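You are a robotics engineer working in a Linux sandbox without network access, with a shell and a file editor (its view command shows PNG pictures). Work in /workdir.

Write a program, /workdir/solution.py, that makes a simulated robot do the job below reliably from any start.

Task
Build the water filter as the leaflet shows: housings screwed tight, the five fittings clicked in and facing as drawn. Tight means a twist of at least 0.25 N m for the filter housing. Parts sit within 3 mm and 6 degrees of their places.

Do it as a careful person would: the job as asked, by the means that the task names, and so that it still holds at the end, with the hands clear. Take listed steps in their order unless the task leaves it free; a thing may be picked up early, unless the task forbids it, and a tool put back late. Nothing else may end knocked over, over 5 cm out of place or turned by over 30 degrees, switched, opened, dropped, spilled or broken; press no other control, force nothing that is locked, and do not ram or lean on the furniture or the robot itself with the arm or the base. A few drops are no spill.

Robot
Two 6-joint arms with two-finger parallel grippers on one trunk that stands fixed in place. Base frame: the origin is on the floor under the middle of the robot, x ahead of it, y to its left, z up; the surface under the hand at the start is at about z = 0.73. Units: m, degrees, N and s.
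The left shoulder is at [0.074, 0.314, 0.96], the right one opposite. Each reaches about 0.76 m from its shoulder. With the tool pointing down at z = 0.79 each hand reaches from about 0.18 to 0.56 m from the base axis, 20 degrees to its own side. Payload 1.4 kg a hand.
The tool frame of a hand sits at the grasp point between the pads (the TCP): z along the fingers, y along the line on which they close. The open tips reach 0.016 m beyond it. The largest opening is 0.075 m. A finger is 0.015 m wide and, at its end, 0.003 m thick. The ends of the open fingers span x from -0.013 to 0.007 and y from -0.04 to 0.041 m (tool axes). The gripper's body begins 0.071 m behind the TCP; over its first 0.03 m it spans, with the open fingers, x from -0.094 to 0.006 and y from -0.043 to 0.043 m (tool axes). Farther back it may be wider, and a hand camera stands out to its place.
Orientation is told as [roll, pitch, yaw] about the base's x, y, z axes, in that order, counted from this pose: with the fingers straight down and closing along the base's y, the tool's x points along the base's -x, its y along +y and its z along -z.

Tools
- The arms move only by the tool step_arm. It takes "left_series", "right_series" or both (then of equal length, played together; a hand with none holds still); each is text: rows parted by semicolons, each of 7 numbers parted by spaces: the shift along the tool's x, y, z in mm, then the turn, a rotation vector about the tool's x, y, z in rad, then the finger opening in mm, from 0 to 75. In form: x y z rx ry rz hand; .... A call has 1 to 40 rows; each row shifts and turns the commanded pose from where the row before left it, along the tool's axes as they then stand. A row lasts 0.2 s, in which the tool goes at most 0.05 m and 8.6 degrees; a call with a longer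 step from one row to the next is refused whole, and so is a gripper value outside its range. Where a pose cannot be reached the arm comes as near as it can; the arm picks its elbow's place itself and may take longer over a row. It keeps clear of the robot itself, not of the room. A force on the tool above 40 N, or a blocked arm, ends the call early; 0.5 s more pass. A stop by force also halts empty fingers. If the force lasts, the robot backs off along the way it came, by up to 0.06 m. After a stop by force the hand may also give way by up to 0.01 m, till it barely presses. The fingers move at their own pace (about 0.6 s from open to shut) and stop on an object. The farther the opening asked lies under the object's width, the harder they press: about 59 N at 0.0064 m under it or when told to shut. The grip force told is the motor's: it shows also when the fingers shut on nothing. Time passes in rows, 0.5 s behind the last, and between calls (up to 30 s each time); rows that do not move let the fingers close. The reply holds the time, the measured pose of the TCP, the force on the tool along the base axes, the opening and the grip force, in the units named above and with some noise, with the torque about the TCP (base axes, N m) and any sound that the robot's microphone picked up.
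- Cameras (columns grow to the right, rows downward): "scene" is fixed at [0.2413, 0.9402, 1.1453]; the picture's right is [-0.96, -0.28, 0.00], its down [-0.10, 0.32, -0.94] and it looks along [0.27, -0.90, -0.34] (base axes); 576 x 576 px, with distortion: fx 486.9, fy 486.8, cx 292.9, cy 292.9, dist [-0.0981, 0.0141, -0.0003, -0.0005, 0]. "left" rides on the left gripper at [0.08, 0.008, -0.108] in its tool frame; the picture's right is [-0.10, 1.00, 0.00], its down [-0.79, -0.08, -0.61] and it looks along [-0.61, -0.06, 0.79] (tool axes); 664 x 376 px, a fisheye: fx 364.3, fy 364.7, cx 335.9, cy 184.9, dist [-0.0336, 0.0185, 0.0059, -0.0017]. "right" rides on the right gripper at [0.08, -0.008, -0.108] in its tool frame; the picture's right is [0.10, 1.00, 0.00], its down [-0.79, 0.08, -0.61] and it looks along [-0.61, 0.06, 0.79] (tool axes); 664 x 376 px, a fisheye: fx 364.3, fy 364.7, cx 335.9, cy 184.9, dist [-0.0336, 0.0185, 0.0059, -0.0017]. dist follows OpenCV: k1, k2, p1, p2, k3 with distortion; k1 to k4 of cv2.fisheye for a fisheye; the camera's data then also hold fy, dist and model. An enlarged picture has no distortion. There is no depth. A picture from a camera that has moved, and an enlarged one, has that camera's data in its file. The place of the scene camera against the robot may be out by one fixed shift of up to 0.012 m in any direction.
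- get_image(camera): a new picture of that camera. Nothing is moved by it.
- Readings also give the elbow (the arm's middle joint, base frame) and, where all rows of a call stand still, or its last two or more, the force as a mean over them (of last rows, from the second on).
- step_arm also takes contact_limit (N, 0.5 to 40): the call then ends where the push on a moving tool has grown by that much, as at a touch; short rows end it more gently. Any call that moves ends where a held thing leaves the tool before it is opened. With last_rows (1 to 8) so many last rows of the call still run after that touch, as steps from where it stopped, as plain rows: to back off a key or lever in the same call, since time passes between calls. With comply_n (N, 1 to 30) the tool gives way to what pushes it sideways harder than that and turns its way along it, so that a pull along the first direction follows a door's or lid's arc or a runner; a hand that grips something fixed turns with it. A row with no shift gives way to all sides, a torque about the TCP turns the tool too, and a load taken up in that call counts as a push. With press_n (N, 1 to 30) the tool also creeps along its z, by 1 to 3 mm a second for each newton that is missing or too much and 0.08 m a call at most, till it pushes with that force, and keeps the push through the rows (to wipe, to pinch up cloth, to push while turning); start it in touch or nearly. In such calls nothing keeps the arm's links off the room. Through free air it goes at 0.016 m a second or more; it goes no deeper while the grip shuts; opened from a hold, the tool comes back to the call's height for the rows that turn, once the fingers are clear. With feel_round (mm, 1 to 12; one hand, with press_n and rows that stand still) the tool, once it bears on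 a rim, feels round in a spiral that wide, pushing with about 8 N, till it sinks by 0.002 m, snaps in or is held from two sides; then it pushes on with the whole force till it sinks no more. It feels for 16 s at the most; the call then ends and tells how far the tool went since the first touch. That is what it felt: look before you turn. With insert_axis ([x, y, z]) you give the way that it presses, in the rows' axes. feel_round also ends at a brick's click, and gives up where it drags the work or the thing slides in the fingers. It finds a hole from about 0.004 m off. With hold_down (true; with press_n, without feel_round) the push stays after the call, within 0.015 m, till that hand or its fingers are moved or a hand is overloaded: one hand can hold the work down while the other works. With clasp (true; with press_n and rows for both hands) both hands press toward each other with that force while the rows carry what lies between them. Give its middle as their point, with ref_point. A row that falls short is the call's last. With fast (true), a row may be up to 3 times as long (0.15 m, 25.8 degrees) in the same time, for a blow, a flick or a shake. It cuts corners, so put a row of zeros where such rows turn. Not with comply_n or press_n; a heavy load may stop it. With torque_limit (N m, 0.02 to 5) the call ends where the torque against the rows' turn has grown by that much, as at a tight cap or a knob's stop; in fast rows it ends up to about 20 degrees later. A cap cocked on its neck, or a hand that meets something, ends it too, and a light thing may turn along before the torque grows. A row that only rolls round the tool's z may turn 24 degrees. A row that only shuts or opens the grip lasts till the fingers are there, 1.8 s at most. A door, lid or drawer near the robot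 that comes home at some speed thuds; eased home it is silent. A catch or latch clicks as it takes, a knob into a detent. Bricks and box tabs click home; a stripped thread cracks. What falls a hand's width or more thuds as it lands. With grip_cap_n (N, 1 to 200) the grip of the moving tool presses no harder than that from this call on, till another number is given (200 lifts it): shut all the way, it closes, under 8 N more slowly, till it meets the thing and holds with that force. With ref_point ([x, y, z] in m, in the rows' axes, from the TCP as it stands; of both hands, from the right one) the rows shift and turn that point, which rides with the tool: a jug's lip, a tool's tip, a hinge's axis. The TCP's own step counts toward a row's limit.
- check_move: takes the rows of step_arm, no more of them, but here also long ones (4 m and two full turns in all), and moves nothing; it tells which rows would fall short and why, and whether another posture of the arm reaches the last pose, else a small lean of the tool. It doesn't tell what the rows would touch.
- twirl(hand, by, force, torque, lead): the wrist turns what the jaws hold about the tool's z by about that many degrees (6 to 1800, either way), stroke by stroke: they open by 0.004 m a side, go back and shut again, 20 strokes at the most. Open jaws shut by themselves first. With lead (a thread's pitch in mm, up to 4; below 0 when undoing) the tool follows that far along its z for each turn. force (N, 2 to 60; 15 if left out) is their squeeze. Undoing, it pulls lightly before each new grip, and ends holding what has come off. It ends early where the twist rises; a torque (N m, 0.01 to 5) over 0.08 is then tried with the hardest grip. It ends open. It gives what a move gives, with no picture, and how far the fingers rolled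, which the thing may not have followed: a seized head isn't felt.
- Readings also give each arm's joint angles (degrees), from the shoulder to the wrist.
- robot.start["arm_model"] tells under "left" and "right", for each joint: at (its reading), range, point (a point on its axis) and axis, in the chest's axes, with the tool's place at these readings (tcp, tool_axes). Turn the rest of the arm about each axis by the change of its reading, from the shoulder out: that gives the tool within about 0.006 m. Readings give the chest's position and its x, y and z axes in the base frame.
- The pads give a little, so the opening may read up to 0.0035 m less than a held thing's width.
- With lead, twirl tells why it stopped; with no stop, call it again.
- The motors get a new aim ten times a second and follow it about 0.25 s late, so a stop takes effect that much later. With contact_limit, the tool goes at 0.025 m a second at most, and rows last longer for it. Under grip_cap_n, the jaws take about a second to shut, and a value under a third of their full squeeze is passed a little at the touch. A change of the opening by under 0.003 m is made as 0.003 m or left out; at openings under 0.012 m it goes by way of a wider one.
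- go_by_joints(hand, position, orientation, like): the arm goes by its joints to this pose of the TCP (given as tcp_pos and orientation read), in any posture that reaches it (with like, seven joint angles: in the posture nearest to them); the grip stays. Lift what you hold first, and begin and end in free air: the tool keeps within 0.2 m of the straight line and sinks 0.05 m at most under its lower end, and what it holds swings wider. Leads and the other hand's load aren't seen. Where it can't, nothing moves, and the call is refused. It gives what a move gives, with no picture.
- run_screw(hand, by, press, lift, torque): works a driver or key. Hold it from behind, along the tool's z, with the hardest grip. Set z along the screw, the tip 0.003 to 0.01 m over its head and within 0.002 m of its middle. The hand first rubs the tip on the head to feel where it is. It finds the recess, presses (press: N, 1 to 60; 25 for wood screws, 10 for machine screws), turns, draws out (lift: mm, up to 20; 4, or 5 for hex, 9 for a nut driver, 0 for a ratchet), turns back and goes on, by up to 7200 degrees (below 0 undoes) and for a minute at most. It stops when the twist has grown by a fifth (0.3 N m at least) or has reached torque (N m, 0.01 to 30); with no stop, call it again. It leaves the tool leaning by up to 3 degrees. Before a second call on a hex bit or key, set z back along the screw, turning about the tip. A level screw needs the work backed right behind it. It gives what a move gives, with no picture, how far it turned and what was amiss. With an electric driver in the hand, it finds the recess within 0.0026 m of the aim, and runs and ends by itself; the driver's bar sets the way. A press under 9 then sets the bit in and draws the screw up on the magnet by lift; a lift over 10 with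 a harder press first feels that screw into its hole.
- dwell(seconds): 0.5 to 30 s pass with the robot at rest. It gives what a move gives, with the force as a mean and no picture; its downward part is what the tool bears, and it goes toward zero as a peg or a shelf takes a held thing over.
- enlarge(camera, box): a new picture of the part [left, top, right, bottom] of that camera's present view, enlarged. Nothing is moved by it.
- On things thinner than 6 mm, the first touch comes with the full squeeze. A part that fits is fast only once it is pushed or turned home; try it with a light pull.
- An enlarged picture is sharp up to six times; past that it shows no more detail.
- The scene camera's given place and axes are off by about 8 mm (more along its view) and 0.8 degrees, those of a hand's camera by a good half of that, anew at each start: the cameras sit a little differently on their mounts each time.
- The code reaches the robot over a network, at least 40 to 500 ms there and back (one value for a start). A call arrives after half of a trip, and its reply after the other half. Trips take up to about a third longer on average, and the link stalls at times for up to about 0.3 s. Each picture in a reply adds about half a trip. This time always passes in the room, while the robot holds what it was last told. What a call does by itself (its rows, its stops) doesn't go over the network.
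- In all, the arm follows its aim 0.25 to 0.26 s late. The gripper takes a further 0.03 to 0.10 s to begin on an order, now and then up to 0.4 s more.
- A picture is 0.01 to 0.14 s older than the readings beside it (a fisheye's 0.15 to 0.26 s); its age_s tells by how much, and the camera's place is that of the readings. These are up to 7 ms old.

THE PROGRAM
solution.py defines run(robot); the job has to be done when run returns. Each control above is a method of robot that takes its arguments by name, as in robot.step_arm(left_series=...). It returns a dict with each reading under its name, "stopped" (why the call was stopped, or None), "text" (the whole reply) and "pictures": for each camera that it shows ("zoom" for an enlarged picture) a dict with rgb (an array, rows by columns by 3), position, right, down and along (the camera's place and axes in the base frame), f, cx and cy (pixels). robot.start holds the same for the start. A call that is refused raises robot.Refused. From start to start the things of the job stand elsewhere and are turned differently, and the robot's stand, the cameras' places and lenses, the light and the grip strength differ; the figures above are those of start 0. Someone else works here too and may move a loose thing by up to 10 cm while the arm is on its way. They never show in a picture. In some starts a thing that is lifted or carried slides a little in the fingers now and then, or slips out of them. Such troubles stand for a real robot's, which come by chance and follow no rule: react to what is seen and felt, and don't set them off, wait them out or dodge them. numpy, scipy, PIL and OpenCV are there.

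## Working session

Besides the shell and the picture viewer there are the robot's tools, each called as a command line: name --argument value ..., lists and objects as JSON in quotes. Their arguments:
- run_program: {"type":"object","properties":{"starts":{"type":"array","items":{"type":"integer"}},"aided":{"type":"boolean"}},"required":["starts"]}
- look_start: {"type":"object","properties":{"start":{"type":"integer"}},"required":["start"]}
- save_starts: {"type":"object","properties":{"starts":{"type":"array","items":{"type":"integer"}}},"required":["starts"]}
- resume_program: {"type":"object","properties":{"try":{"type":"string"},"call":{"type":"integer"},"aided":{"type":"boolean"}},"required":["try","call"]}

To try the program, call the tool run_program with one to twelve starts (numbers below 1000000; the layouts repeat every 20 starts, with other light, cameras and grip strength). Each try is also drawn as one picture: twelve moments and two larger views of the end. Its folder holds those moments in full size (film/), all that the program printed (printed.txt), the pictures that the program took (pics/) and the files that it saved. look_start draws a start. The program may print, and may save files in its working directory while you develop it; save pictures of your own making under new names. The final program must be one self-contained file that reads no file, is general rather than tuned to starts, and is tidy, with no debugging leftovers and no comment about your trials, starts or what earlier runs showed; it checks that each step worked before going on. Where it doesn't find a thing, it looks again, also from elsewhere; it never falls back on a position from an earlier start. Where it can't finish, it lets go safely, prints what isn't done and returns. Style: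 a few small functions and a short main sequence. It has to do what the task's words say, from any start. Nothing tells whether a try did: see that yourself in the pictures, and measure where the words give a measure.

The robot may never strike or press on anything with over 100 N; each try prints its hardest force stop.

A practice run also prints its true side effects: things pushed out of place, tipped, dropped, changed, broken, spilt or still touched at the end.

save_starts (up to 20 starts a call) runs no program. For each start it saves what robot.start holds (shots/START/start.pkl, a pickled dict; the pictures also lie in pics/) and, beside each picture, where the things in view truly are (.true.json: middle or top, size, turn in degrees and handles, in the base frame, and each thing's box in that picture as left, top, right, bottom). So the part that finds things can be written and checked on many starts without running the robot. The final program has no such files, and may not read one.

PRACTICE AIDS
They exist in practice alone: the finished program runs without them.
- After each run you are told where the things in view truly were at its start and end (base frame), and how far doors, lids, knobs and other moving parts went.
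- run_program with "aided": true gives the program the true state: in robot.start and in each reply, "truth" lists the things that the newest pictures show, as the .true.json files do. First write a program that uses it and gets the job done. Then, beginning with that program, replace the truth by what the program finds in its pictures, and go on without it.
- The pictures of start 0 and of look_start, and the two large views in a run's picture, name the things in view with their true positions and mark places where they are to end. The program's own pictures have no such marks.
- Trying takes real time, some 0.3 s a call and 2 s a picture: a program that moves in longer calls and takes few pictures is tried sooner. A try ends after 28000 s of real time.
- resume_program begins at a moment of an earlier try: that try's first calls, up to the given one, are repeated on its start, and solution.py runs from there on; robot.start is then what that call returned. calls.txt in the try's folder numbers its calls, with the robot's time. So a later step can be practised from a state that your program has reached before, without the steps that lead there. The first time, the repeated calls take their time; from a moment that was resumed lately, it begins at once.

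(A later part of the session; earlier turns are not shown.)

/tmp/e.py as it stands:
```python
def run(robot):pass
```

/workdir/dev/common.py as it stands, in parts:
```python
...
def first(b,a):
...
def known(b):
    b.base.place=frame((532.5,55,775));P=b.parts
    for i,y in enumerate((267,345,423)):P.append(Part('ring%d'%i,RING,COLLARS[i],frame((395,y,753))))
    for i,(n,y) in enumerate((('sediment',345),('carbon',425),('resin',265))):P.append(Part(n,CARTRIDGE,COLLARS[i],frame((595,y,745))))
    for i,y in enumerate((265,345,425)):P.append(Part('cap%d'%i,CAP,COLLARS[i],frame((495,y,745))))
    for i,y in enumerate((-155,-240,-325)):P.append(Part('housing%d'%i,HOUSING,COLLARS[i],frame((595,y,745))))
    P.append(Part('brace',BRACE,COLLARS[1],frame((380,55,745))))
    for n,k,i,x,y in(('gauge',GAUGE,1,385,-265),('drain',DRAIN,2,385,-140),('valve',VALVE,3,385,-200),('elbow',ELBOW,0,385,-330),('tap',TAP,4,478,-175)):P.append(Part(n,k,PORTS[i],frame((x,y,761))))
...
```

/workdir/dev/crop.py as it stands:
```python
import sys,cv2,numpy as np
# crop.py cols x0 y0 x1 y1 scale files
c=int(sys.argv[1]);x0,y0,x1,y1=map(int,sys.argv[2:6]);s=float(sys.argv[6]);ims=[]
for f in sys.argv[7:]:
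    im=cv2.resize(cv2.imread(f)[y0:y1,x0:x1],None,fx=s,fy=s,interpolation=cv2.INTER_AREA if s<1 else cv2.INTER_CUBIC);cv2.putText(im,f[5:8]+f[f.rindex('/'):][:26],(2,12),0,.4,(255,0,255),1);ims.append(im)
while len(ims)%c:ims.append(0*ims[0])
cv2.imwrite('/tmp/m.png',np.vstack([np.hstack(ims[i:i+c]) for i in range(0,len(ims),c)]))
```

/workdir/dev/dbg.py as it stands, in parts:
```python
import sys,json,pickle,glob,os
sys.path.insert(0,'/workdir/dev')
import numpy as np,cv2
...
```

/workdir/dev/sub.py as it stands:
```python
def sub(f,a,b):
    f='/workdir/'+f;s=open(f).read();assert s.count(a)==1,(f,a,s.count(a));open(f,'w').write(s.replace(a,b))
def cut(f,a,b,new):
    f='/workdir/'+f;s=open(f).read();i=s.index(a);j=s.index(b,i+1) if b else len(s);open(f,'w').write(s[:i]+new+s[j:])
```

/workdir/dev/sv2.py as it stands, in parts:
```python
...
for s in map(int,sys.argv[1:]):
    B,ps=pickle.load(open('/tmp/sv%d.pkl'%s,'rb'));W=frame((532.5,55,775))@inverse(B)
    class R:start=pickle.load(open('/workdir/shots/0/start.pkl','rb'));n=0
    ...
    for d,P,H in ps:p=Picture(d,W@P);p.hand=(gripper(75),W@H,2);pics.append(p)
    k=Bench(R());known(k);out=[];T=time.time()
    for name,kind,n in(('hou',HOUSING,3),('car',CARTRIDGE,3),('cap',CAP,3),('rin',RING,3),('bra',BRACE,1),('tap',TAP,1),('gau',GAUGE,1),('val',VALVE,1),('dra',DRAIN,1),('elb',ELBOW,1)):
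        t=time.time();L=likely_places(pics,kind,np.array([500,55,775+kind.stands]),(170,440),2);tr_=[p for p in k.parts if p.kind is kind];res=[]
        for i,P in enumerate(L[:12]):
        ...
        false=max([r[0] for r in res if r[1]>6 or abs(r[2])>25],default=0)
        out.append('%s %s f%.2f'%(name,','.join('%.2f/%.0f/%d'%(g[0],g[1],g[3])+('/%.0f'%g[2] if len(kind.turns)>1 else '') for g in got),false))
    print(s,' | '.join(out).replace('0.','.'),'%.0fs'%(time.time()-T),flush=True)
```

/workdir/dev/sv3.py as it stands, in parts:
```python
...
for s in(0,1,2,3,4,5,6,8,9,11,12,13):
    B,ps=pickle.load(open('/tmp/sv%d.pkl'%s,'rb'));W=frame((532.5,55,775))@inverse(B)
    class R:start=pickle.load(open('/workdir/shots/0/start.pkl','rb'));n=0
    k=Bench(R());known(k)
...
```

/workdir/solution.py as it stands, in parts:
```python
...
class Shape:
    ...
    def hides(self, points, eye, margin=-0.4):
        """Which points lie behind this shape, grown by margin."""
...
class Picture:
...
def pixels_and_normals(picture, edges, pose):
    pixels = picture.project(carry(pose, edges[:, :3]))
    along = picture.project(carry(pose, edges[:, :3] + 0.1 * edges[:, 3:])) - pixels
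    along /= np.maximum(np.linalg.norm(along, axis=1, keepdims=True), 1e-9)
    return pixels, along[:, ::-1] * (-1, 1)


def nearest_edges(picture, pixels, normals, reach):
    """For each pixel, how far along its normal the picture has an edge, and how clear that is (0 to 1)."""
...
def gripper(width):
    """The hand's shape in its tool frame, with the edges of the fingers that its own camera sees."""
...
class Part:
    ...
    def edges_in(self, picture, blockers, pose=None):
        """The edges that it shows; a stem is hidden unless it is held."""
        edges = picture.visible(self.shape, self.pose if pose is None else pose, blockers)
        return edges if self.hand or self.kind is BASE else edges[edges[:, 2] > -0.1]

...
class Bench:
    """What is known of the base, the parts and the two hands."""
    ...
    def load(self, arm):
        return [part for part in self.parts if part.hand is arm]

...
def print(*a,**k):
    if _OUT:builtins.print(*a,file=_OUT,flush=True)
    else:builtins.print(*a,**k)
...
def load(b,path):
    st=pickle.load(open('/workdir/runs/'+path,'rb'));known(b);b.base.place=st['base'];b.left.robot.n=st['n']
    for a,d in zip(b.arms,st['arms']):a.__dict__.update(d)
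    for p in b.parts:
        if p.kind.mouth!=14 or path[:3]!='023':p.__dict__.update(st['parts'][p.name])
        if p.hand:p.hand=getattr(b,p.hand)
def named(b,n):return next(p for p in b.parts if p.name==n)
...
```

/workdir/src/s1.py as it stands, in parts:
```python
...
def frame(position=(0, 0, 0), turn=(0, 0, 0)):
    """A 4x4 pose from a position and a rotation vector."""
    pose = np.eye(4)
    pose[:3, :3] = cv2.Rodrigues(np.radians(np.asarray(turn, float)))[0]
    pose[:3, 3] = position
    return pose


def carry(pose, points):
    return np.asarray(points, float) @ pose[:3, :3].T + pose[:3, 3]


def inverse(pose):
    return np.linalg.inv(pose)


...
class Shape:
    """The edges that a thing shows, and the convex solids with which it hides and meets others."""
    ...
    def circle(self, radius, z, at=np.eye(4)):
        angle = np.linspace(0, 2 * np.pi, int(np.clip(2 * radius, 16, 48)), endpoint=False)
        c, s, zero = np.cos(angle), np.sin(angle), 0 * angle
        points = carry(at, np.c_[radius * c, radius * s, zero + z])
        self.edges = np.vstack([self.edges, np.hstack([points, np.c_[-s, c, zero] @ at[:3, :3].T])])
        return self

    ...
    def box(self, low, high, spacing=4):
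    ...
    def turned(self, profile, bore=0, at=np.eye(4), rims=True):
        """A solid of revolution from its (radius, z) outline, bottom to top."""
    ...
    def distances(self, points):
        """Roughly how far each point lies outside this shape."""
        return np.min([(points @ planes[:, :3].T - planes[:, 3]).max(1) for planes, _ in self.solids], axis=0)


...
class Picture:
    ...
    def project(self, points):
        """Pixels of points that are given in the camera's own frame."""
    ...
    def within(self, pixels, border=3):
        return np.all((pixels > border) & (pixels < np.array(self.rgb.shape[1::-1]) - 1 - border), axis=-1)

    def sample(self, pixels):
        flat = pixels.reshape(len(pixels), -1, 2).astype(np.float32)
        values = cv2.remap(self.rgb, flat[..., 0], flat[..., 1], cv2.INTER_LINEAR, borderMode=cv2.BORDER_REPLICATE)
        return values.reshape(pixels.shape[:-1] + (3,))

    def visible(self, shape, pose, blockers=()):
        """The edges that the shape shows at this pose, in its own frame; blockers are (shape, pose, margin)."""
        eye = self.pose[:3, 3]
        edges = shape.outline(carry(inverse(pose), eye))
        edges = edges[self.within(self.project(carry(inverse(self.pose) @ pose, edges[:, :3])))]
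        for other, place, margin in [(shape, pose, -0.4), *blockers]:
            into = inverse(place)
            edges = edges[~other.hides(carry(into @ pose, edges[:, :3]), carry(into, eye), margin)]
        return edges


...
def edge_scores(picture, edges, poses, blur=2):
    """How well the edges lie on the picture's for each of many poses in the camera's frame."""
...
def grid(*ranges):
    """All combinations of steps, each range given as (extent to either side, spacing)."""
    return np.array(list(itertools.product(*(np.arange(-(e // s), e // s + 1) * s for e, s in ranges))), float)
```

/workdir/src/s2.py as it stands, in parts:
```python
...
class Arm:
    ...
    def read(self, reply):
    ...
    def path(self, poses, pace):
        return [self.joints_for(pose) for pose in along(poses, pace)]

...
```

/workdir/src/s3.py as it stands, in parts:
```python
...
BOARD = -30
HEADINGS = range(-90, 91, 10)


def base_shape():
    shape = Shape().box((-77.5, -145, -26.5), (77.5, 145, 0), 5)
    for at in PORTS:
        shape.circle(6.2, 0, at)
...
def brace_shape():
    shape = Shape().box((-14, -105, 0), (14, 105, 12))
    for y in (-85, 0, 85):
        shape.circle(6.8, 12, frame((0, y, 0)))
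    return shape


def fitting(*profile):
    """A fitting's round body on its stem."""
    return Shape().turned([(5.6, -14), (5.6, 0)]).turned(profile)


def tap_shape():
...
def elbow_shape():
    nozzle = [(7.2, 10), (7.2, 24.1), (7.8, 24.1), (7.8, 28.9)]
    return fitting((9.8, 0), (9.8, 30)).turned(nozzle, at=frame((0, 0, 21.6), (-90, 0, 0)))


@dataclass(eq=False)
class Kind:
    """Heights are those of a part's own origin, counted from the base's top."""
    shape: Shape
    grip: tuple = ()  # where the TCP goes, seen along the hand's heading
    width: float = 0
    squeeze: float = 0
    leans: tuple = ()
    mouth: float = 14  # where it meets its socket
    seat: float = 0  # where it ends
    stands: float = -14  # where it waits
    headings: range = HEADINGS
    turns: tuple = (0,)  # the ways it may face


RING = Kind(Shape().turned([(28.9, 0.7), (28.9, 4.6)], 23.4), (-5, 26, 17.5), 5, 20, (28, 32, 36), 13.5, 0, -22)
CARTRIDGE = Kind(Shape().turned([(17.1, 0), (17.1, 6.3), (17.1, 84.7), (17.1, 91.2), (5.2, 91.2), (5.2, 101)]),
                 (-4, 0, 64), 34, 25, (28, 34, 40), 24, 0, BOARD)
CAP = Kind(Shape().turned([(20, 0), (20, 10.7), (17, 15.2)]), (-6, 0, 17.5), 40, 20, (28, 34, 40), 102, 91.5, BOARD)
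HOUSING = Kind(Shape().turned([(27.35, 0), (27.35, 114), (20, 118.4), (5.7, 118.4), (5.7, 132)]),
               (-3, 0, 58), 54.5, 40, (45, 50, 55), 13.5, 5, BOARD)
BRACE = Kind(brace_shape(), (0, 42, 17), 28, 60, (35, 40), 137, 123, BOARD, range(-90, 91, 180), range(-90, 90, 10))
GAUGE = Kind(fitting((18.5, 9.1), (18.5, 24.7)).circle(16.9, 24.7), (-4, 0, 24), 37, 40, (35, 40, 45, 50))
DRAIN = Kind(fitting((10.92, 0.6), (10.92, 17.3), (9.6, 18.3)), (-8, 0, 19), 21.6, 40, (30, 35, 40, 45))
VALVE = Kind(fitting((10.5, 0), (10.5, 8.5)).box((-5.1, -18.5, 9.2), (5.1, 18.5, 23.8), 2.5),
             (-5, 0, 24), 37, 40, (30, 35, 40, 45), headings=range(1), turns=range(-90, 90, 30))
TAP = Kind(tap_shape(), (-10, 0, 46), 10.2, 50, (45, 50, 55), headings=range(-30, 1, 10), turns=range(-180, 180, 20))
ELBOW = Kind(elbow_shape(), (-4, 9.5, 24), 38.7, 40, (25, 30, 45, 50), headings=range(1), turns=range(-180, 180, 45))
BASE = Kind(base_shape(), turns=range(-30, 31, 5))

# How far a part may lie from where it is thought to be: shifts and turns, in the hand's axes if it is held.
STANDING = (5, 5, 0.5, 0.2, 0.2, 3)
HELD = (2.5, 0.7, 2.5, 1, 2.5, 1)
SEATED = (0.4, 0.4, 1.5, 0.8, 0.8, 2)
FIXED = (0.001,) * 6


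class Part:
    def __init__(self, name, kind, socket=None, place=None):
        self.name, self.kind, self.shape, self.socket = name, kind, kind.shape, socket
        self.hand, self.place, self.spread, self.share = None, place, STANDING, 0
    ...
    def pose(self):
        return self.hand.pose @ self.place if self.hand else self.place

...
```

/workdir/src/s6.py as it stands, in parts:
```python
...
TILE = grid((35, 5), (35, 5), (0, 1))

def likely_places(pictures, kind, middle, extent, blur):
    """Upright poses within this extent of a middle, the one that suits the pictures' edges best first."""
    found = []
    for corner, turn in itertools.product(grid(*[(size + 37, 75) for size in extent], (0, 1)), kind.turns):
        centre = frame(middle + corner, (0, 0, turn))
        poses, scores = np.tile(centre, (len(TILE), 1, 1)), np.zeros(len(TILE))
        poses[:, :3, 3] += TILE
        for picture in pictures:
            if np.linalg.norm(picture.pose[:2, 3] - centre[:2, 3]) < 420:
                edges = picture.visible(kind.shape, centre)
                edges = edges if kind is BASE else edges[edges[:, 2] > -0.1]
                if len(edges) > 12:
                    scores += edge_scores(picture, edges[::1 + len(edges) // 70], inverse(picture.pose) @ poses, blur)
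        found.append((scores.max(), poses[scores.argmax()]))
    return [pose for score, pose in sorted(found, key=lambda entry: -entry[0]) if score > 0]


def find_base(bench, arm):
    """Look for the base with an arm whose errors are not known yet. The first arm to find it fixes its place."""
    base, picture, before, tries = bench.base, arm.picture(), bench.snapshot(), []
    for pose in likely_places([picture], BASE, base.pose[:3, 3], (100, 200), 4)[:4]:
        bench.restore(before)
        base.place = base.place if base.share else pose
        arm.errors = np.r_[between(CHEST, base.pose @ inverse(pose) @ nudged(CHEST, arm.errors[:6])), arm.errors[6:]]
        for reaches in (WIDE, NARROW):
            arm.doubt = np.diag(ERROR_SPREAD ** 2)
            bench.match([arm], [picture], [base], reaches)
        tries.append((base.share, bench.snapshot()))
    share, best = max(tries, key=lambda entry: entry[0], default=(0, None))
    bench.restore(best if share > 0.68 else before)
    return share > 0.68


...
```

```bash
cd /workdir && python3 - <<'E'
import sys;sys.path.insert(0,'/workdir/dev')
from sub import *
cut('src/s3.py','@dataclass(eq=False)','# How far a part','''@dataclass(eq=False)
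class Kind:
    """Heights are those of a part's own origin, counted from the base's top."""
    shape: Shape
    paint: tuple = ANY  # its colour
    spot: tuple = (0, 0, 15)  # a point that shows this colour
    turns: tuple = (0,)  # the ways it may face
    stands: float = -14  # where it waits
    mouth: float = 14  # where it meets its socket
    seat: float = 0  # where it ends
    grips: tuple = ()  # where the TCP may go, seen along the hand's heading
    leans: tuple = ()
    headings: range = HEADINGS
    width: float = 0
    squeeze: float = 40


BASE = Kind(base_shape(), turns=range(-30, 31, 5), stands=0)
RING = Kind(Shape().turned([(28.9, 0.7), (28.9, 4.6)], 23.4), stands=-22, mouth=13.5,
            grips=[(-5, 26, 17.5)], leans=(28, 32, 36), width=5, squeeze=20)
CARTRIDGE = Kind(Shape().turned([(17.1, 0), (17.1, 6.3), (17.1, 84.7), (17.1, 91.2), (5.2, 91.2), (5.2, 101)]),
                 stands=BOARD, mouth=24, grips=[(-4, 0, 64)], leans=(28, 34, 40), width=34, squeeze=25)
CAP = Kind(Shape().turned([(20, 0), (20, 10.7), (17, 15.2)]), GREEN, (0, 0, 10), stands=BOARD, mouth=102, seat=91.5,
           grips=[(-6, 0, 17.5)], leans=(28, 34, 40), width=40, squeeze=20)
HOUSING = Kind(Shape().turned([(27.35, 0), (27.35, 114), (20, 118.4), (5.7, 118.4), (5.7, 132)]), BLUE, (0, 0, 70),
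               stands=BOARD, mouth=14.5, seat=5, grips=[(-3, 0, z) for z in (60, 78, 94)], leans=(47, 55, 62, 69),
               width=54.5)
BRACE = Kind(brace_shape(), GREY, (0, 42, 12), range(-90, 90, 10), stands=BOARD, mouth=137, seat=123.4,
             grips=[(0, 42, 17)], leans=(35, 40, 45), headings=range(-90, 91, 180), width=28, squeeze=60)
GAUGE = Kind(fitting((18.5, 9.1), (18.5, 24.7)).circle(16.9, 24.7), GREY, (6, 6, 25),
             grips=[(-4, 0, 24)], leans=(35, 40, 45, 50), width=37)
DRAIN = Kind(fitting((10.92, 0.6), (10.92, 17.3), (9.6, 18.3)), RED,
             grips=[(-8, 0, 19)], leans=(30, 35, 40, 45), width=21.6)
VALVE = Kind(fitting((10.5, 0), (10.5, 8.5)).box((-5.1, -18.5, 9.2), (5.1, 18.5, 23.8), 2.5), YELLOW, (0, 0, 20),
             range(-90, 90, 30), grips=[(-5, 0, 24)], leans=(30, 35, 40, 45), headings=range(1), width=37)
TAP = Kind(tap_shape(), GREY, turns=range(-180, 180, 15),
           grips=[(-10, 0, 46)], leans=(45, 50, 55), headings=range(-30, 1, 10), width=10.2, squeeze=50)
ELBOW = Kind(elbow_shape(), GREY, (0, 0, 24), range(-180, 180, 30),
             grips=[(-4, 9.5, 24)], leans=(25, 30, 45, 50), headings=range(1), width=38.7)

''')
sub('src/s3.py','HEADINGS = range(-90, 91, 10)\n','''HEADINGS = range(-90, 91, 10)

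# Colours: the logarithms of red and of blue over green, how far off they may be, and the least brightness.
ANY, GREY, BLUE = (0, 0, 9, 0), (0, -0.03, 0.2, 100), (-0.45, 0.42, 0.38, 0)
GREEN, RED, YELLOW = (-0.7, -0.45, 0.38, 0), (0.9, -0.1, 0.48, 0), (0.1, -0.9, 0.38, 0)
''')
sub('src/s1.py','''    def visible(self''','''    def colours(self, points):
        """The picture's colours at these places, black beyond its border."""
        pixels = self.project(carry(inverse(self.pose), points))
        return self.sample(pixels) * self.within(pixels)[:, None]

    def visible(self''')
cut('src/s6.py','def likely_places','def find_base','''def painted(colours, paint):
    red, green, blue = np.log(colours + 8).T
    return (np.hypot(red - green - paint[0], blue - green - paint[1]) < paint[2]) & (colours.max(1) > paint[3])


def likely_places(pictures, kind, middle, extent, others=(), blur=2):
    """Upright poses within this extent of a middle, the one that suits the pictures' colours and edges best first."""
    found = []
    for corner in grid(*[(size + 37, 75) for size in extent], (0, 1)) + (*middle[:2], kind.stands):
        places = corner + TILE
        for other in others:
            places = places[other.shape.distances(carry(inverse(other.pose), places + (0, 0, 5))) > 6]
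        near = [picture for picture in pictures if np.linalg.norm(picture.pose[:2, 3] - corner[:2]) < 420]
        for turn in kind.turns if len(places) else ():
            centre = frame(corner, (0, 0, turn))
            poses, scores = np.tile(centre, (len(places), 1, 1)), np.zeros(len(places))
            poses[:, :3, 3] = places
            for picture in near:
                right = painted(picture.colours(places + centre[:3, :3] @ kind.spot), kind.paint)
                edges = picture.visible(kind.shape, centre) if right.any() else np.zeros((0, 6))
                edges = edges if kind is BASE else edges[edges[:, 2] > -0.1]
                if len(edges) > 12:
                    seen = inverse(picture.pose) @ poses[right]
                    scores[right] += edge_scores(picture, edges[::1 + len(edges) // 70], seen, blur)
            found.append((scores.max(), poses[scores.argmax()]))
    return [pose for score, pose in sorted(found, key=lambda entry: -entry[0]) if score > 0]


''')
s=open('/workdir/dev/sv2.py').read()
s=s.replace("W=frame((532.5,55,775))@inverse(B)","W=inverse(B)").replace("known(k);","known(k)\n    for p in k.parts:p.place=frame((-532.5,-55,-775))@p.place\n    ").replace("np.array([500,55,775+kind.stands]),(170,440),2)","(-30,0),(170,440),[b.base,*b.parts])").replace("res=[]\n","res=[];t=time.time()-t\n").replace("f%.2f'%(name,","f%.2f %.0fs'%(name,").replace("for g in got),false))","for g in got),false,t))")
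open('/workdir/dev/sv2.py','w').write(s)
E
dev/mk.sh /tmp/e.py;export OMP_NUM_THREADS=1; (python3 dev/sv2.py 0 1 2  > /tmp/a.txt 2>&1 & python3 dev/sv2.py 9 12 13 > /tmp/b.txt 2>&1; wait); cat /tmp/a.txt /tmp/b.txt
```

```text
0 hou .87/0/2,.81/1/1,.80/0/0 f.42 2s | car .92/2/0,.91/1/1,.83/1/3 f.37 1s | cap .92/1/2,.92/1/1,.92/0/0 f.00 0s | rin .78/1/3,.72/0/0,.70/1/1 f.49 1s | bra .94/0/0/0 f.67 5s | tap .74/1/7/12 f.30 16s | gau .78/0/0 f.46 0s | val .86/0/0/0 f.55 1s | dra .86/0/0 f.37 0s | elb .48/16/5/-154 f.48 5s 46s
1 hou .84/1/1,.83/0/2,.81/1/0 f.41 1s | car .92/1/1,.88/2/0,.83/1/2 f.40 1s | cap .81/1/1,.78/1/0 f.00 0s | rin .81/1/3,.78/1/1,.72/0/0 f.54 1s | bra .85/0/0/0 f.61 7s | tap .67/3/1/12 f.56 21s | gau .82/1/0 f.50 1s | val .83/1/1/0 f.47 1s | dra .85/0/0 f.36 0s | elb .31/407/1/2 f.31 6s 53s
2 hou .83/0/2,.79/1/1,.76/1/0 f.39 2s | car .88/2/0,.86/1/1,.80/1/3 f.34 1s | cap .91/1/1,.91/2/2,.91/0/0 f.00 0s | rin .76/1/3,.72/1/1,.72/0/0 f.51 1s | bra .94/0/0/0 f.65 6s | tap .75/2/1/12 f.68 22s | gau .79/1/0 f.36 1s | val .85/0/0/-0 f.48 1s | dra .86/0/0 f.42 0s | elb .44/394/7/-3 f.44 6s 55s
9 hou .84/1/2,.82/0/1,.80/1/0 f.46 2s | car .92/1/0,.88/0/1,.82/1/2 f.42 1s | cap .91/1/2,.89/0/1,.89/1/0 f.00 0s | rin .79/1/8,.78/0/0,.76/1/1 f.53 1s | bra .91/0/0/-0 f.68 5s | tap .68/1/1/12 f.32 17s | gau .82/0/0 f.42 1s | val .85/0/0/0 f.54 1s | dra .87/0/0 f.48 0s | elb .88/1/5/-0 f.40 4s 46s
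12 hou .88/0/2,.83/1/1,.81/1/0 f.41 2s | car .93/1/1,.91/1/0,.85/1/2 f.35 1s | cap .94/0/0,.93/1/2,.92/1/1 f.00 0s | rin .81/1/3,.78/0/0,.74/0/1 f.54 1s | bra .95/0/0/0 f.67 7s | tap .75/1/1/12 f.71 23s | gau .83/0/0 f.42 1s | val .88/0/0/-0 f.49 1s | dra .87/0/0 f.37 0s | elb .45/399/5/-3 f.45 7s 57s
13 hou .81/0/2,.76/1/1,.75/0/0 f.38 1s | car .86/2/0,.84/0/1,.67/1/2 f.31 1s | cap .92/0/0,.92/1/1,.89/1/2 f.00 0s | rin .76/1/2,.74/1/1,.71/0/0 f.53 1s | bra .94/0/0/0 f.67 7s | tap .72/1/1/-0 f.63 20s | gau .75/1/0 f.40 1s | val .84/1/0/-0 f.46 1s | dra .86/0/0 f.36 0s | elb .33/385/4/90 f.33 6s 53s
```

```bash
cd /workdir && cat > dev/ov.py <<'E'
import sys;sys.path.insert(0,'/workdir')
from solution import *
name,half=sys.argv[1],int(sys.argv[2]);ims=[]
for s in map(int,sys.argv[3:]):
    B,ps=pickle.load(open('/tmp/sv%d.pkl'%s,'rb'));W=frame((532.5,55,775))@inverse(B)
    class R:start=pickle.load(open('/workdir/shots/0/start.pkl','rb'));n=0
    k=Bench(R());known(k);q=named(k,name)
    for d,P,H in ps[4:]:
        p=Picture(d,W@P);e=q.edges_in(p,[(gripper(75),W@H,2)])
        if len(e)<10:continue
        u=p.project(carry(inverse(p.pose)@q.pose,e[:,:3]));c=((u.min(0)+u.max(0))/2).astype(int);z=200//half
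        im=cv2.resize(cv2.getRectSubPix(np.ascontiguousarray(d['rgb']),(2*half+1,2*half+1),tuple(map(float,c))),None,fx=z,fy=z,interpolation=cv2.INTER_CUBIC)
        for x in u:cv2.circle(im,tuple(np.round(((x-c+half+.5)*z-.5)*16).astype(int).tolist()),10,(255,0,255),-1,cv2.LINE_AA,4)
        ims.append(im[::-1,::-1,::-1])
while len(ims)%4:ims.append(0*ims[0])
cv2.imwrite('/tmp/m.png',np.vstack([np.hstack(ims[i:i+4]) for i in range(0,len(ims),4)]))
E
OMP_NUM_THREADS=1 python3 dev/ov.py tap 90 9 12
```

```text
(no output)
```

View /tmp/m.png

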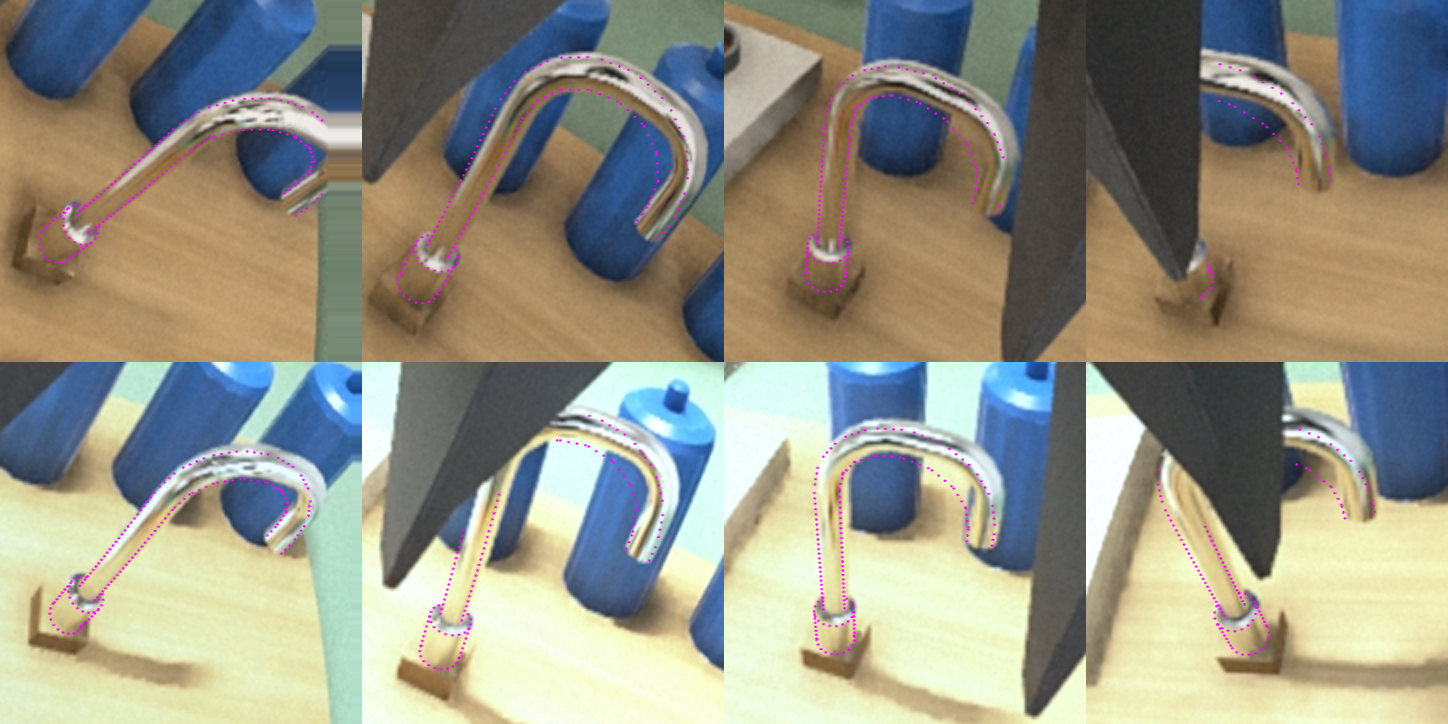

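```bash
cd /workdir && cat > dev/tapfit.py <<'E'
import sys;sys.path.insert(0,'/workdir')
from solution import *
pics=[]
for s in(0,1,2,3,4,5,6,8,9,11,12,13):
    B,ps=pickle.load(open('/tmp/sv%d.pkl'%s,'rb'));W=frame((532.5,55,775))@inverse(B)
    for d,P,H in ps[4:]:pics.append((Picture(d,W@P),W@H))
T=frame((478,-175,761))
C0=np.array([(0,23.2),(0,70),(0,104),(-3,117),(-11,127.5),(-22,133),(-33,134.5),(-45,133),(-56,127),(-63,117),(-65,105),(-65,92)],float)
N=np.gradient(C0,axis=0);N=N[:,::-1]*(1,-1)/np.linalg.norm(N,axis=1,keepdims=True);n=len(C0)
def edges(x,eye):
    C=C0+N*x[:n,None];r=5.1+x[n];out=[]
    for a,b in zip(C,C[1:]):
        a,b=np.r_[x[n+1]+x[n+2]*a[0]/-65,a],np.r_[x[n+1]+x[n+2]*b[0]/-65,b];d=(b-a)/np.linalg.norm(b-a)
        for t in(.17,.5,.83):
            p=a+t*(b-a);w=np.cross(d,eye-p);w/=np.linalg.norm(w);out+=[np.r_[p+r*w,d],np.r_[p-r*w,d]]
    return np.array(out)
x=np.zeros(n+3)
for reach in(6,5,4,3,3,2,2):
    A=np.diag(np.r_[np.full(n+1,.2),.2,.2]);g=-A@x;hit=[]
    for p,H in pics:
        eye=carry(inverse(T),p.pose[:3,3]);e=edges(x,eye);M=inverse(p.pose)@T
        px,nm=pixels_and_normals(p,e,M);ok=p.within(px)&~gripper(75).hides(carry(inverse(H)@T,e[:,:3]),carry(inverse(H),p.pose[:3,3]),3)
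        J=np.array([((p.project(carry(M,edges(x+.01*u,eye)[:,:3]))-px)*nm).sum(1)/.01 for u in np.eye(n+3)]).T
        miss,clear=nearest_edges(p,px,nm,reach);w=ok*clear/(1+(2.5*miss/reach)**2);A+=J.T@(J*w[:,None]);g+=J.T@(w*miss);hit+=list(abs(miss[ok])<1.2)
    x+=np.linalg.solve(A,g);print(np.mean(hit).round(2),x[n:])
print((C0+N*x[:n,None]).round(1).tolist())
E
OMP_NUM_THREADS=1 python3 dev/tapfit.py
```

```text
0.4 [-0.36  0.42  0.05]
0.53 [-0.51  0.58  0.16]
0.57 [-0.61  0.62  0.24]
0.62 [-0.66  0.68  0.23]
0.62 [-0.74  0.74  0.27]
0.68 [-0.78  0.84  0.18]
0.69 [-0.83  0.96  0.11]
[[0.6, 23.2], [-0.9, 70.0], [-1.1, 103.9], [-3.1, 117.0], [-10.7, 127.9], [-22.4, 131.9], [-33.0, 133.4], [-45.1, 133.4], [-57.2, 128.4], [-63.4, 117.2], [-64.0, 104.9], [-65.6, 92.0]]
```

```bash
cd /workdir && python3 - <<'E'
import pickle,glob
seen=set()
for f in sorted(glob.glob('runs/0[23]*/log.pkl')):
    try:L=pickle.load(open(f,'rb'))
    except Exception:continue
    for e in L:
        for t in e['r'].get('truth') or []:
            if t['name'] not in seen:seen.add(t['name']);print({k:v for k,v in t.items() if k not in('box','boxes','in')})
E
```

```text
{'name': 'sealing ring', 'centre': [0.395, 0.267, 0.755], 'size': [0.057, 0.057, 0.005], 'yaw': -90.0, 'tilt': 0, 'foot_top_z': [0.753, 0.758]}
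{'name': 'sediment cartridge', 'centre': [0.595, 0.345, 0.796], 'size': [0.034, 0.034, 0.102], 'yaw': -90.0, 'tilt': 0, 'foot_top_z': [0.745, 0.847]}
{'name': 'centring cap', 'centre': [0.495, 0.265, 0.752], 'size': [0.04, 0.04, 0.015], 'yaw': -90.0, 'tilt': 0, 'foot_top_z': [0.745, 0.76]}
{'name': 'carbon cartridge', 'centre': [0.595, 0.425, 0.796], 'size': [0.034, 0.034, 0.102], 'yaw': -90.0, 'tilt': 0, 'foot_top_z': [0.745, 0.847]}
{'name': 'resin cartridge', 'centre': [0.595, 0.265, 0.796], 'size': [0.034, 0.034, 0.102], 'yaw': -90.0, 'tilt': 0, 'foot_top_z': [0.745, 0.847]}
{'name': 'top brace', 'centre': [0.38, 0.055, 0.751], 'size': [0.21, 0.028, 0.012], 'yaw': -90.0, 'tilt': 0, 'foot_top_z': [0.745, 0.757]}
{'name': 'filter housing', 'centre': [0.595, -0.155, 0.811], 'size': [0.055, 0.055, 0.132], 'yaw': -90.0, 'tilt': 0, 'foot_top_z': [0.745, 0.877]}
{'name': 'inlet elbow', 'centre': [0.385, -0.32, 0.77], 'size': [0.039, 0.02, 0.046], 'yaw': -90.0, 'tilt': 0, 'foot_top_z': [0.747, 0.793]}
{'name': 'pressure gauge', 'centre': [0.385, -0.265, 0.766], 'size': [0.038, 0.038, 0.038], 'yaw': -90.0, 'tilt': 0, 'foot_top_z': [0.747, 0.785]}
{'name': 'drain stopper', 'centre': [0.385, -0.14, 0.763], 'size': [0.022, 0.022, 0.032], 'yaw': -90.0, 'tilt': 0, 'foot_top_z': [0.747, 0.779]}
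```

```bash
cd /workdir && sed -i 's/^C0=.*/C0=np.array([(0,23.2),(0,70),(0,106),(-3,120),(-11,131),(-22,136),(-33,137),(-46,136),(-58,130),(-65,119),(-67,106),(-66,92)],float)/; s/np.r_\[np.full(n+1,.2),.2,.2\]/np.r_[1e4,1e4,np.full(n-2,.2),1e6,.2,.2]/; s/r=5.1+x/r=5+x/' dev/tapfit.py && cat >> dev/tapfit.py <<'E'
ims=[]
for p,H in pics[32:36]+pics[4:8]:
    e=edges(x,carry(inverse(T),p.pose[:3,3]));u=p.project(carry(inverse(p.pose)@T,e[:,:3]));c=u[18:].mean(0).astype(int);half=58;z=3
    im=cv2.resize(cv2.getRectSubPix(np.ascontiguousarray(p.data['rgb']),(2*half+1,2*half+1),tuple(map(float,c))),None,fx=z,fy=z,interpolation=cv2.INTER_CUBIC)
    for q in u:cv2.circle(im,tuple(np.round(((q-c+half+.5)*z-.5)*16).astype(int).tolist()),12,(255,0,255),-1,cv2.LINE_AA,4)
    ims.append(im[::-1,::-1,::-1])
cv2.imwrite('/tmp/m.png',np.vstack([np.hstack(ims[i:i+4]) for i in range(0,len(ims),4)]))
E
OMP_NUM_THREADS=1 python3 dev/tapfit.py
```

```text
0.41 [-0.    0.21  0.47]
0.51 [-0.    0.31  1.  ]
0.61 [0.   0.39 1.19]
0.67 [0.   0.45 1.25]
0.69 [0.   0.51 1.24]
0.73 [0.   0.57 1.26]
0.74 [0.   0.63 1.23]
[[-0.0, 23.2], [-0.0, 70.0], [-2.6, 105.8], [-3.7, 119.7], [-12.2, 129.5], [-22.2, 135.3], [-33.0, 136.5], [-45.9, 135.7], [-59.3, 131.4], [-64.9, 119.0], [-66.3, 106.0], [-65.0, 92.1]]
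```

View /tmp/m.png

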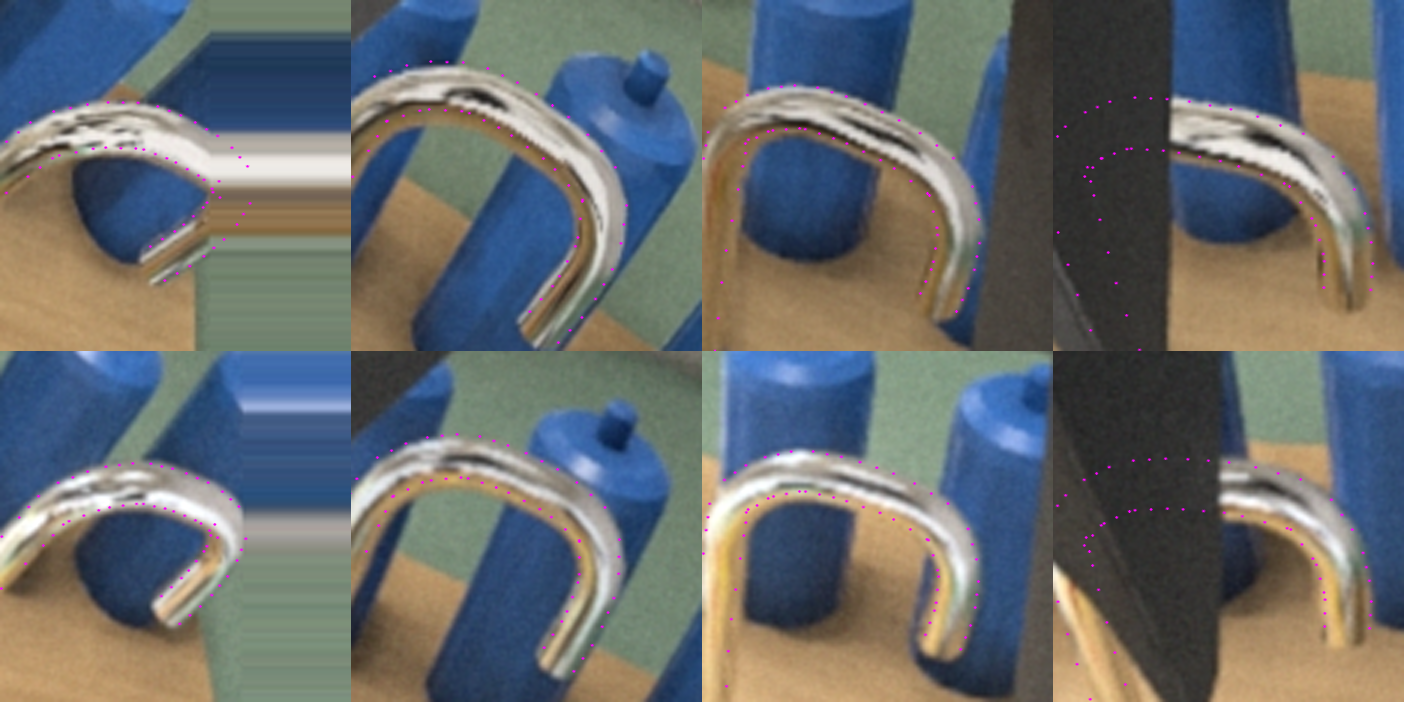

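```bash
cd /workdir && cat dev/e10.py dev/e11.py dev/e15.py | cut -c1-220; grep -h -i -E "level|try|down|ring" runs/023_start7/out.txt | cut -c1-170 | head -50
```

```text
def run(robot):
    robot=Spy(robot)
    try:
        b=Bench(robot);known(b);a=b.left
        G=hand_pose((500,150,900),30,-15);a.jump(G)
        def st(*rows):
            r=robot.step_arm(left_series=';'.join('%g %g %g 0 0 0 75'%tuple(x) for x in rows));return np.array(r['left_tcp_pos'])*1000,r
        d=np.array([3,3,3.]);Z=(0,0,0)
        def test(name,f,n=10):
            E=np.array([f() for _ in range(n)]);print(name,'sd',E.std(0).ravel(),'mean',(E.mean(0)-ref).ravel())
        st(-5*d);ref=st(*[d]*5,Z,Z)[0]
        test('one call',lambda:st(-5*d,Z,*[d]*5,Z,Z)[0])
        test('two calls',lambda:(st(-5*d),st(*[d]*5,Z,Z))[1][0])
        test('long',lambda:st(-5*d,-5*d,-5*d,Z,5*d,5*d,*[d]*5,Z,Z)[0])
        test('slow',lambda:st(-5*d,Z,*[d/3]*15,Z,Z)[0])
        test('jitter',lambda:st(-5*d,Z,*[d]*5,*[(.1,0,0),(-.1,0,0)]*8)[0])
        for k in range(2):
            st(-5*d,Z,*[d]*5,Z,Z)
            print('zero',*[f1(st(Z,Z)[0]-ref) for _ in range(6)])
            print('tiny',*[f1(st((.1*(-1)**i,0,0),Z)[0]-ref) for i in range(8)])
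            print('there+back',*[f1(st(-d/3,d/3,Z)[0]-ref) for i in range(8)])
        print(st(Z,Z)[1]['text'])
    except Exception:traceback.print_exc()
def run(robot):
    robot=Spy(robot)
    try:
        b=Bench(robot);known(b);a=b.left;first(b,a)
        for g in(hand_pose((440,50,880),10,20),hand_pose((480,55,870),35,-35)):b.travel(a,g);b.observe([a])
        for i,(part,lean,head) in enumerate(zip(b.parts[:9],[28,30,36]*3,[-18,-25,-32]*3)):
            pick(b,a,part,lean,0)
            if i<3:place_ring(b,a,part,head)
            else:place(b,a,part,head,[b.parts[i-3]] if i>5 else [])
    except Exception:traceback.print_exc()
    pickle.dump(LOG,open('log.pkl','wb'))
def run(robot):
    robot=Spy(robot)
    try:
        b=Bench(robot);known(b);l,a=b.arms
        first(b,l);b.travel(l,hand_pose((420,200,900),10,-20));b.observe([l]);b.travel(l,hand_pose((350,380,950),10,-10));first(b,a)
        for g in(hand_pose((420,-40,900),10,20),hand_pose((450,0,850),45,25)):b.travel(a,g);b.observe([a])
        for n in('elbow','tap','valve'):
            fit_fitting(b,named(b,n));b.park(b.left)
    except Exception:print(traceback.format_exc())
    pickle.dump(LOG,open('log.pkl','wb'))
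  lifted base 0.92 [-0.3 1.1 0.1] | ring0 0.78 d[-0.0 -0.1 -0.8] at[394.1 266.8 789.6 -1.0 0.1 -0.1] T394,267,792/-93.0/1 w4.4
  level [-1.0 1.2 12.8 7.8] 0.76 p1.4
  placed base 0.94 [-0.2 -0.7 -0.1] | ring0 0.56 d[-0.1 0.7 -3.1] at[566.9 140.7 771.9 -0.9 -0.3 0.0] T568,141,777/-111.0/0 w17.3
SAVED ring0 29
  lifted base 0.89 [-0.1 -1.0 0.1] | ring1 0.81 d[0.6 -0.0 -1.7] at[395.5 345.7 792.0 -1.5 -0.5 -0.4] T396,345,794/-94.0/1 w4.8
  level [-0.6 0.5 12.9 7.5] 0.68 p1.2
  placed base 0.94 [-0.0 2.5 -0.5] | ring1 0.46 d[-0.2 0.5 -3.6] at[566.8 55.5 771.4 -0.6 -0.4 0.0] T567,56,777/-119.0/0 w16.7
SAVED ring1 48
  lifted base 0.89 [-0.3 -1.2 -0.0] | ring2 0.81 d[0.4 0.2 -1.2] at[393.2 423.4 791.7 0.6 0.1 -0.6] T395,422,793/-90.0/1 w4.1
  level [-1.7 1.0 11.6 10.2] 0.78 p1.2
  placed base 0.88 [0.1 0.6 0.2] | ring2 0.68 d[-0.1 0.0 1.6] at[566.9 -30.0 776.6 -0.2 0.2 0.0] T567,-30,785/-124.0/11 w17.0
SAVED ring2 71
  try [1.1 1.4 -7.5] [0.7, -0.2, 0.7]
  down [0.8 -0.1 1.4] [3.3, 0.0, 5.2]
  try [-0.4 0.1 -9.2] [0.0, -1.6, 0.6]
  down [0.5 -0.9 1.5] [2.0, -0.5, 3.9]
  try [1.4 0.4 -5.7] [1.5, 0.0, 0.6]
  down [0.8 -0.7 1.8] [0.9, -1.6, 3.2]
  try [0.3 -0.3 -7.6] [-0.1, 0.2, 1.7]
  down [1.9 0.4 -0.0] [6.9, -2.6, 1.7]
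  try [-0.1 -0.2 -8.4] [1.3, 0.4, 2.1]
  down [2.3 -0.0 0.1] [2.7, -2.0, 3.7]
  try [1.3 -0.6 -6.3] [6.8, -4.1, 0.1]
  down [0.5 -1.2 0.3] [7.4, -4.5, 0.3]
```

```bash
cd /workdir && ls runs/023_start7/v*ring* ; python3 dev/crop.py 3 330 150 1000 650 .75 runs/023_start7/v*ring*level* runs/023_start7/v*ring*placed* 2>/dev/null || python3 dev/crop.py 3 330 150 1000 650 .75 runs/023_start7/v*ring*placed*
```

```text
runs/023_start7/v0017_ring0_lifted_l.jpg
runs/023_start7/v0029_ring0_placed_l.jpg
runs/023_start7/v0038_ring1_lifted_l.jpg
runs/023_start7/v0048_ring1_placed_l.jpg
runs/023_start7/v0058_ring2_lifted_l.jpg
runs/023_start7/v0071_ring2_placed_l.jpg
```

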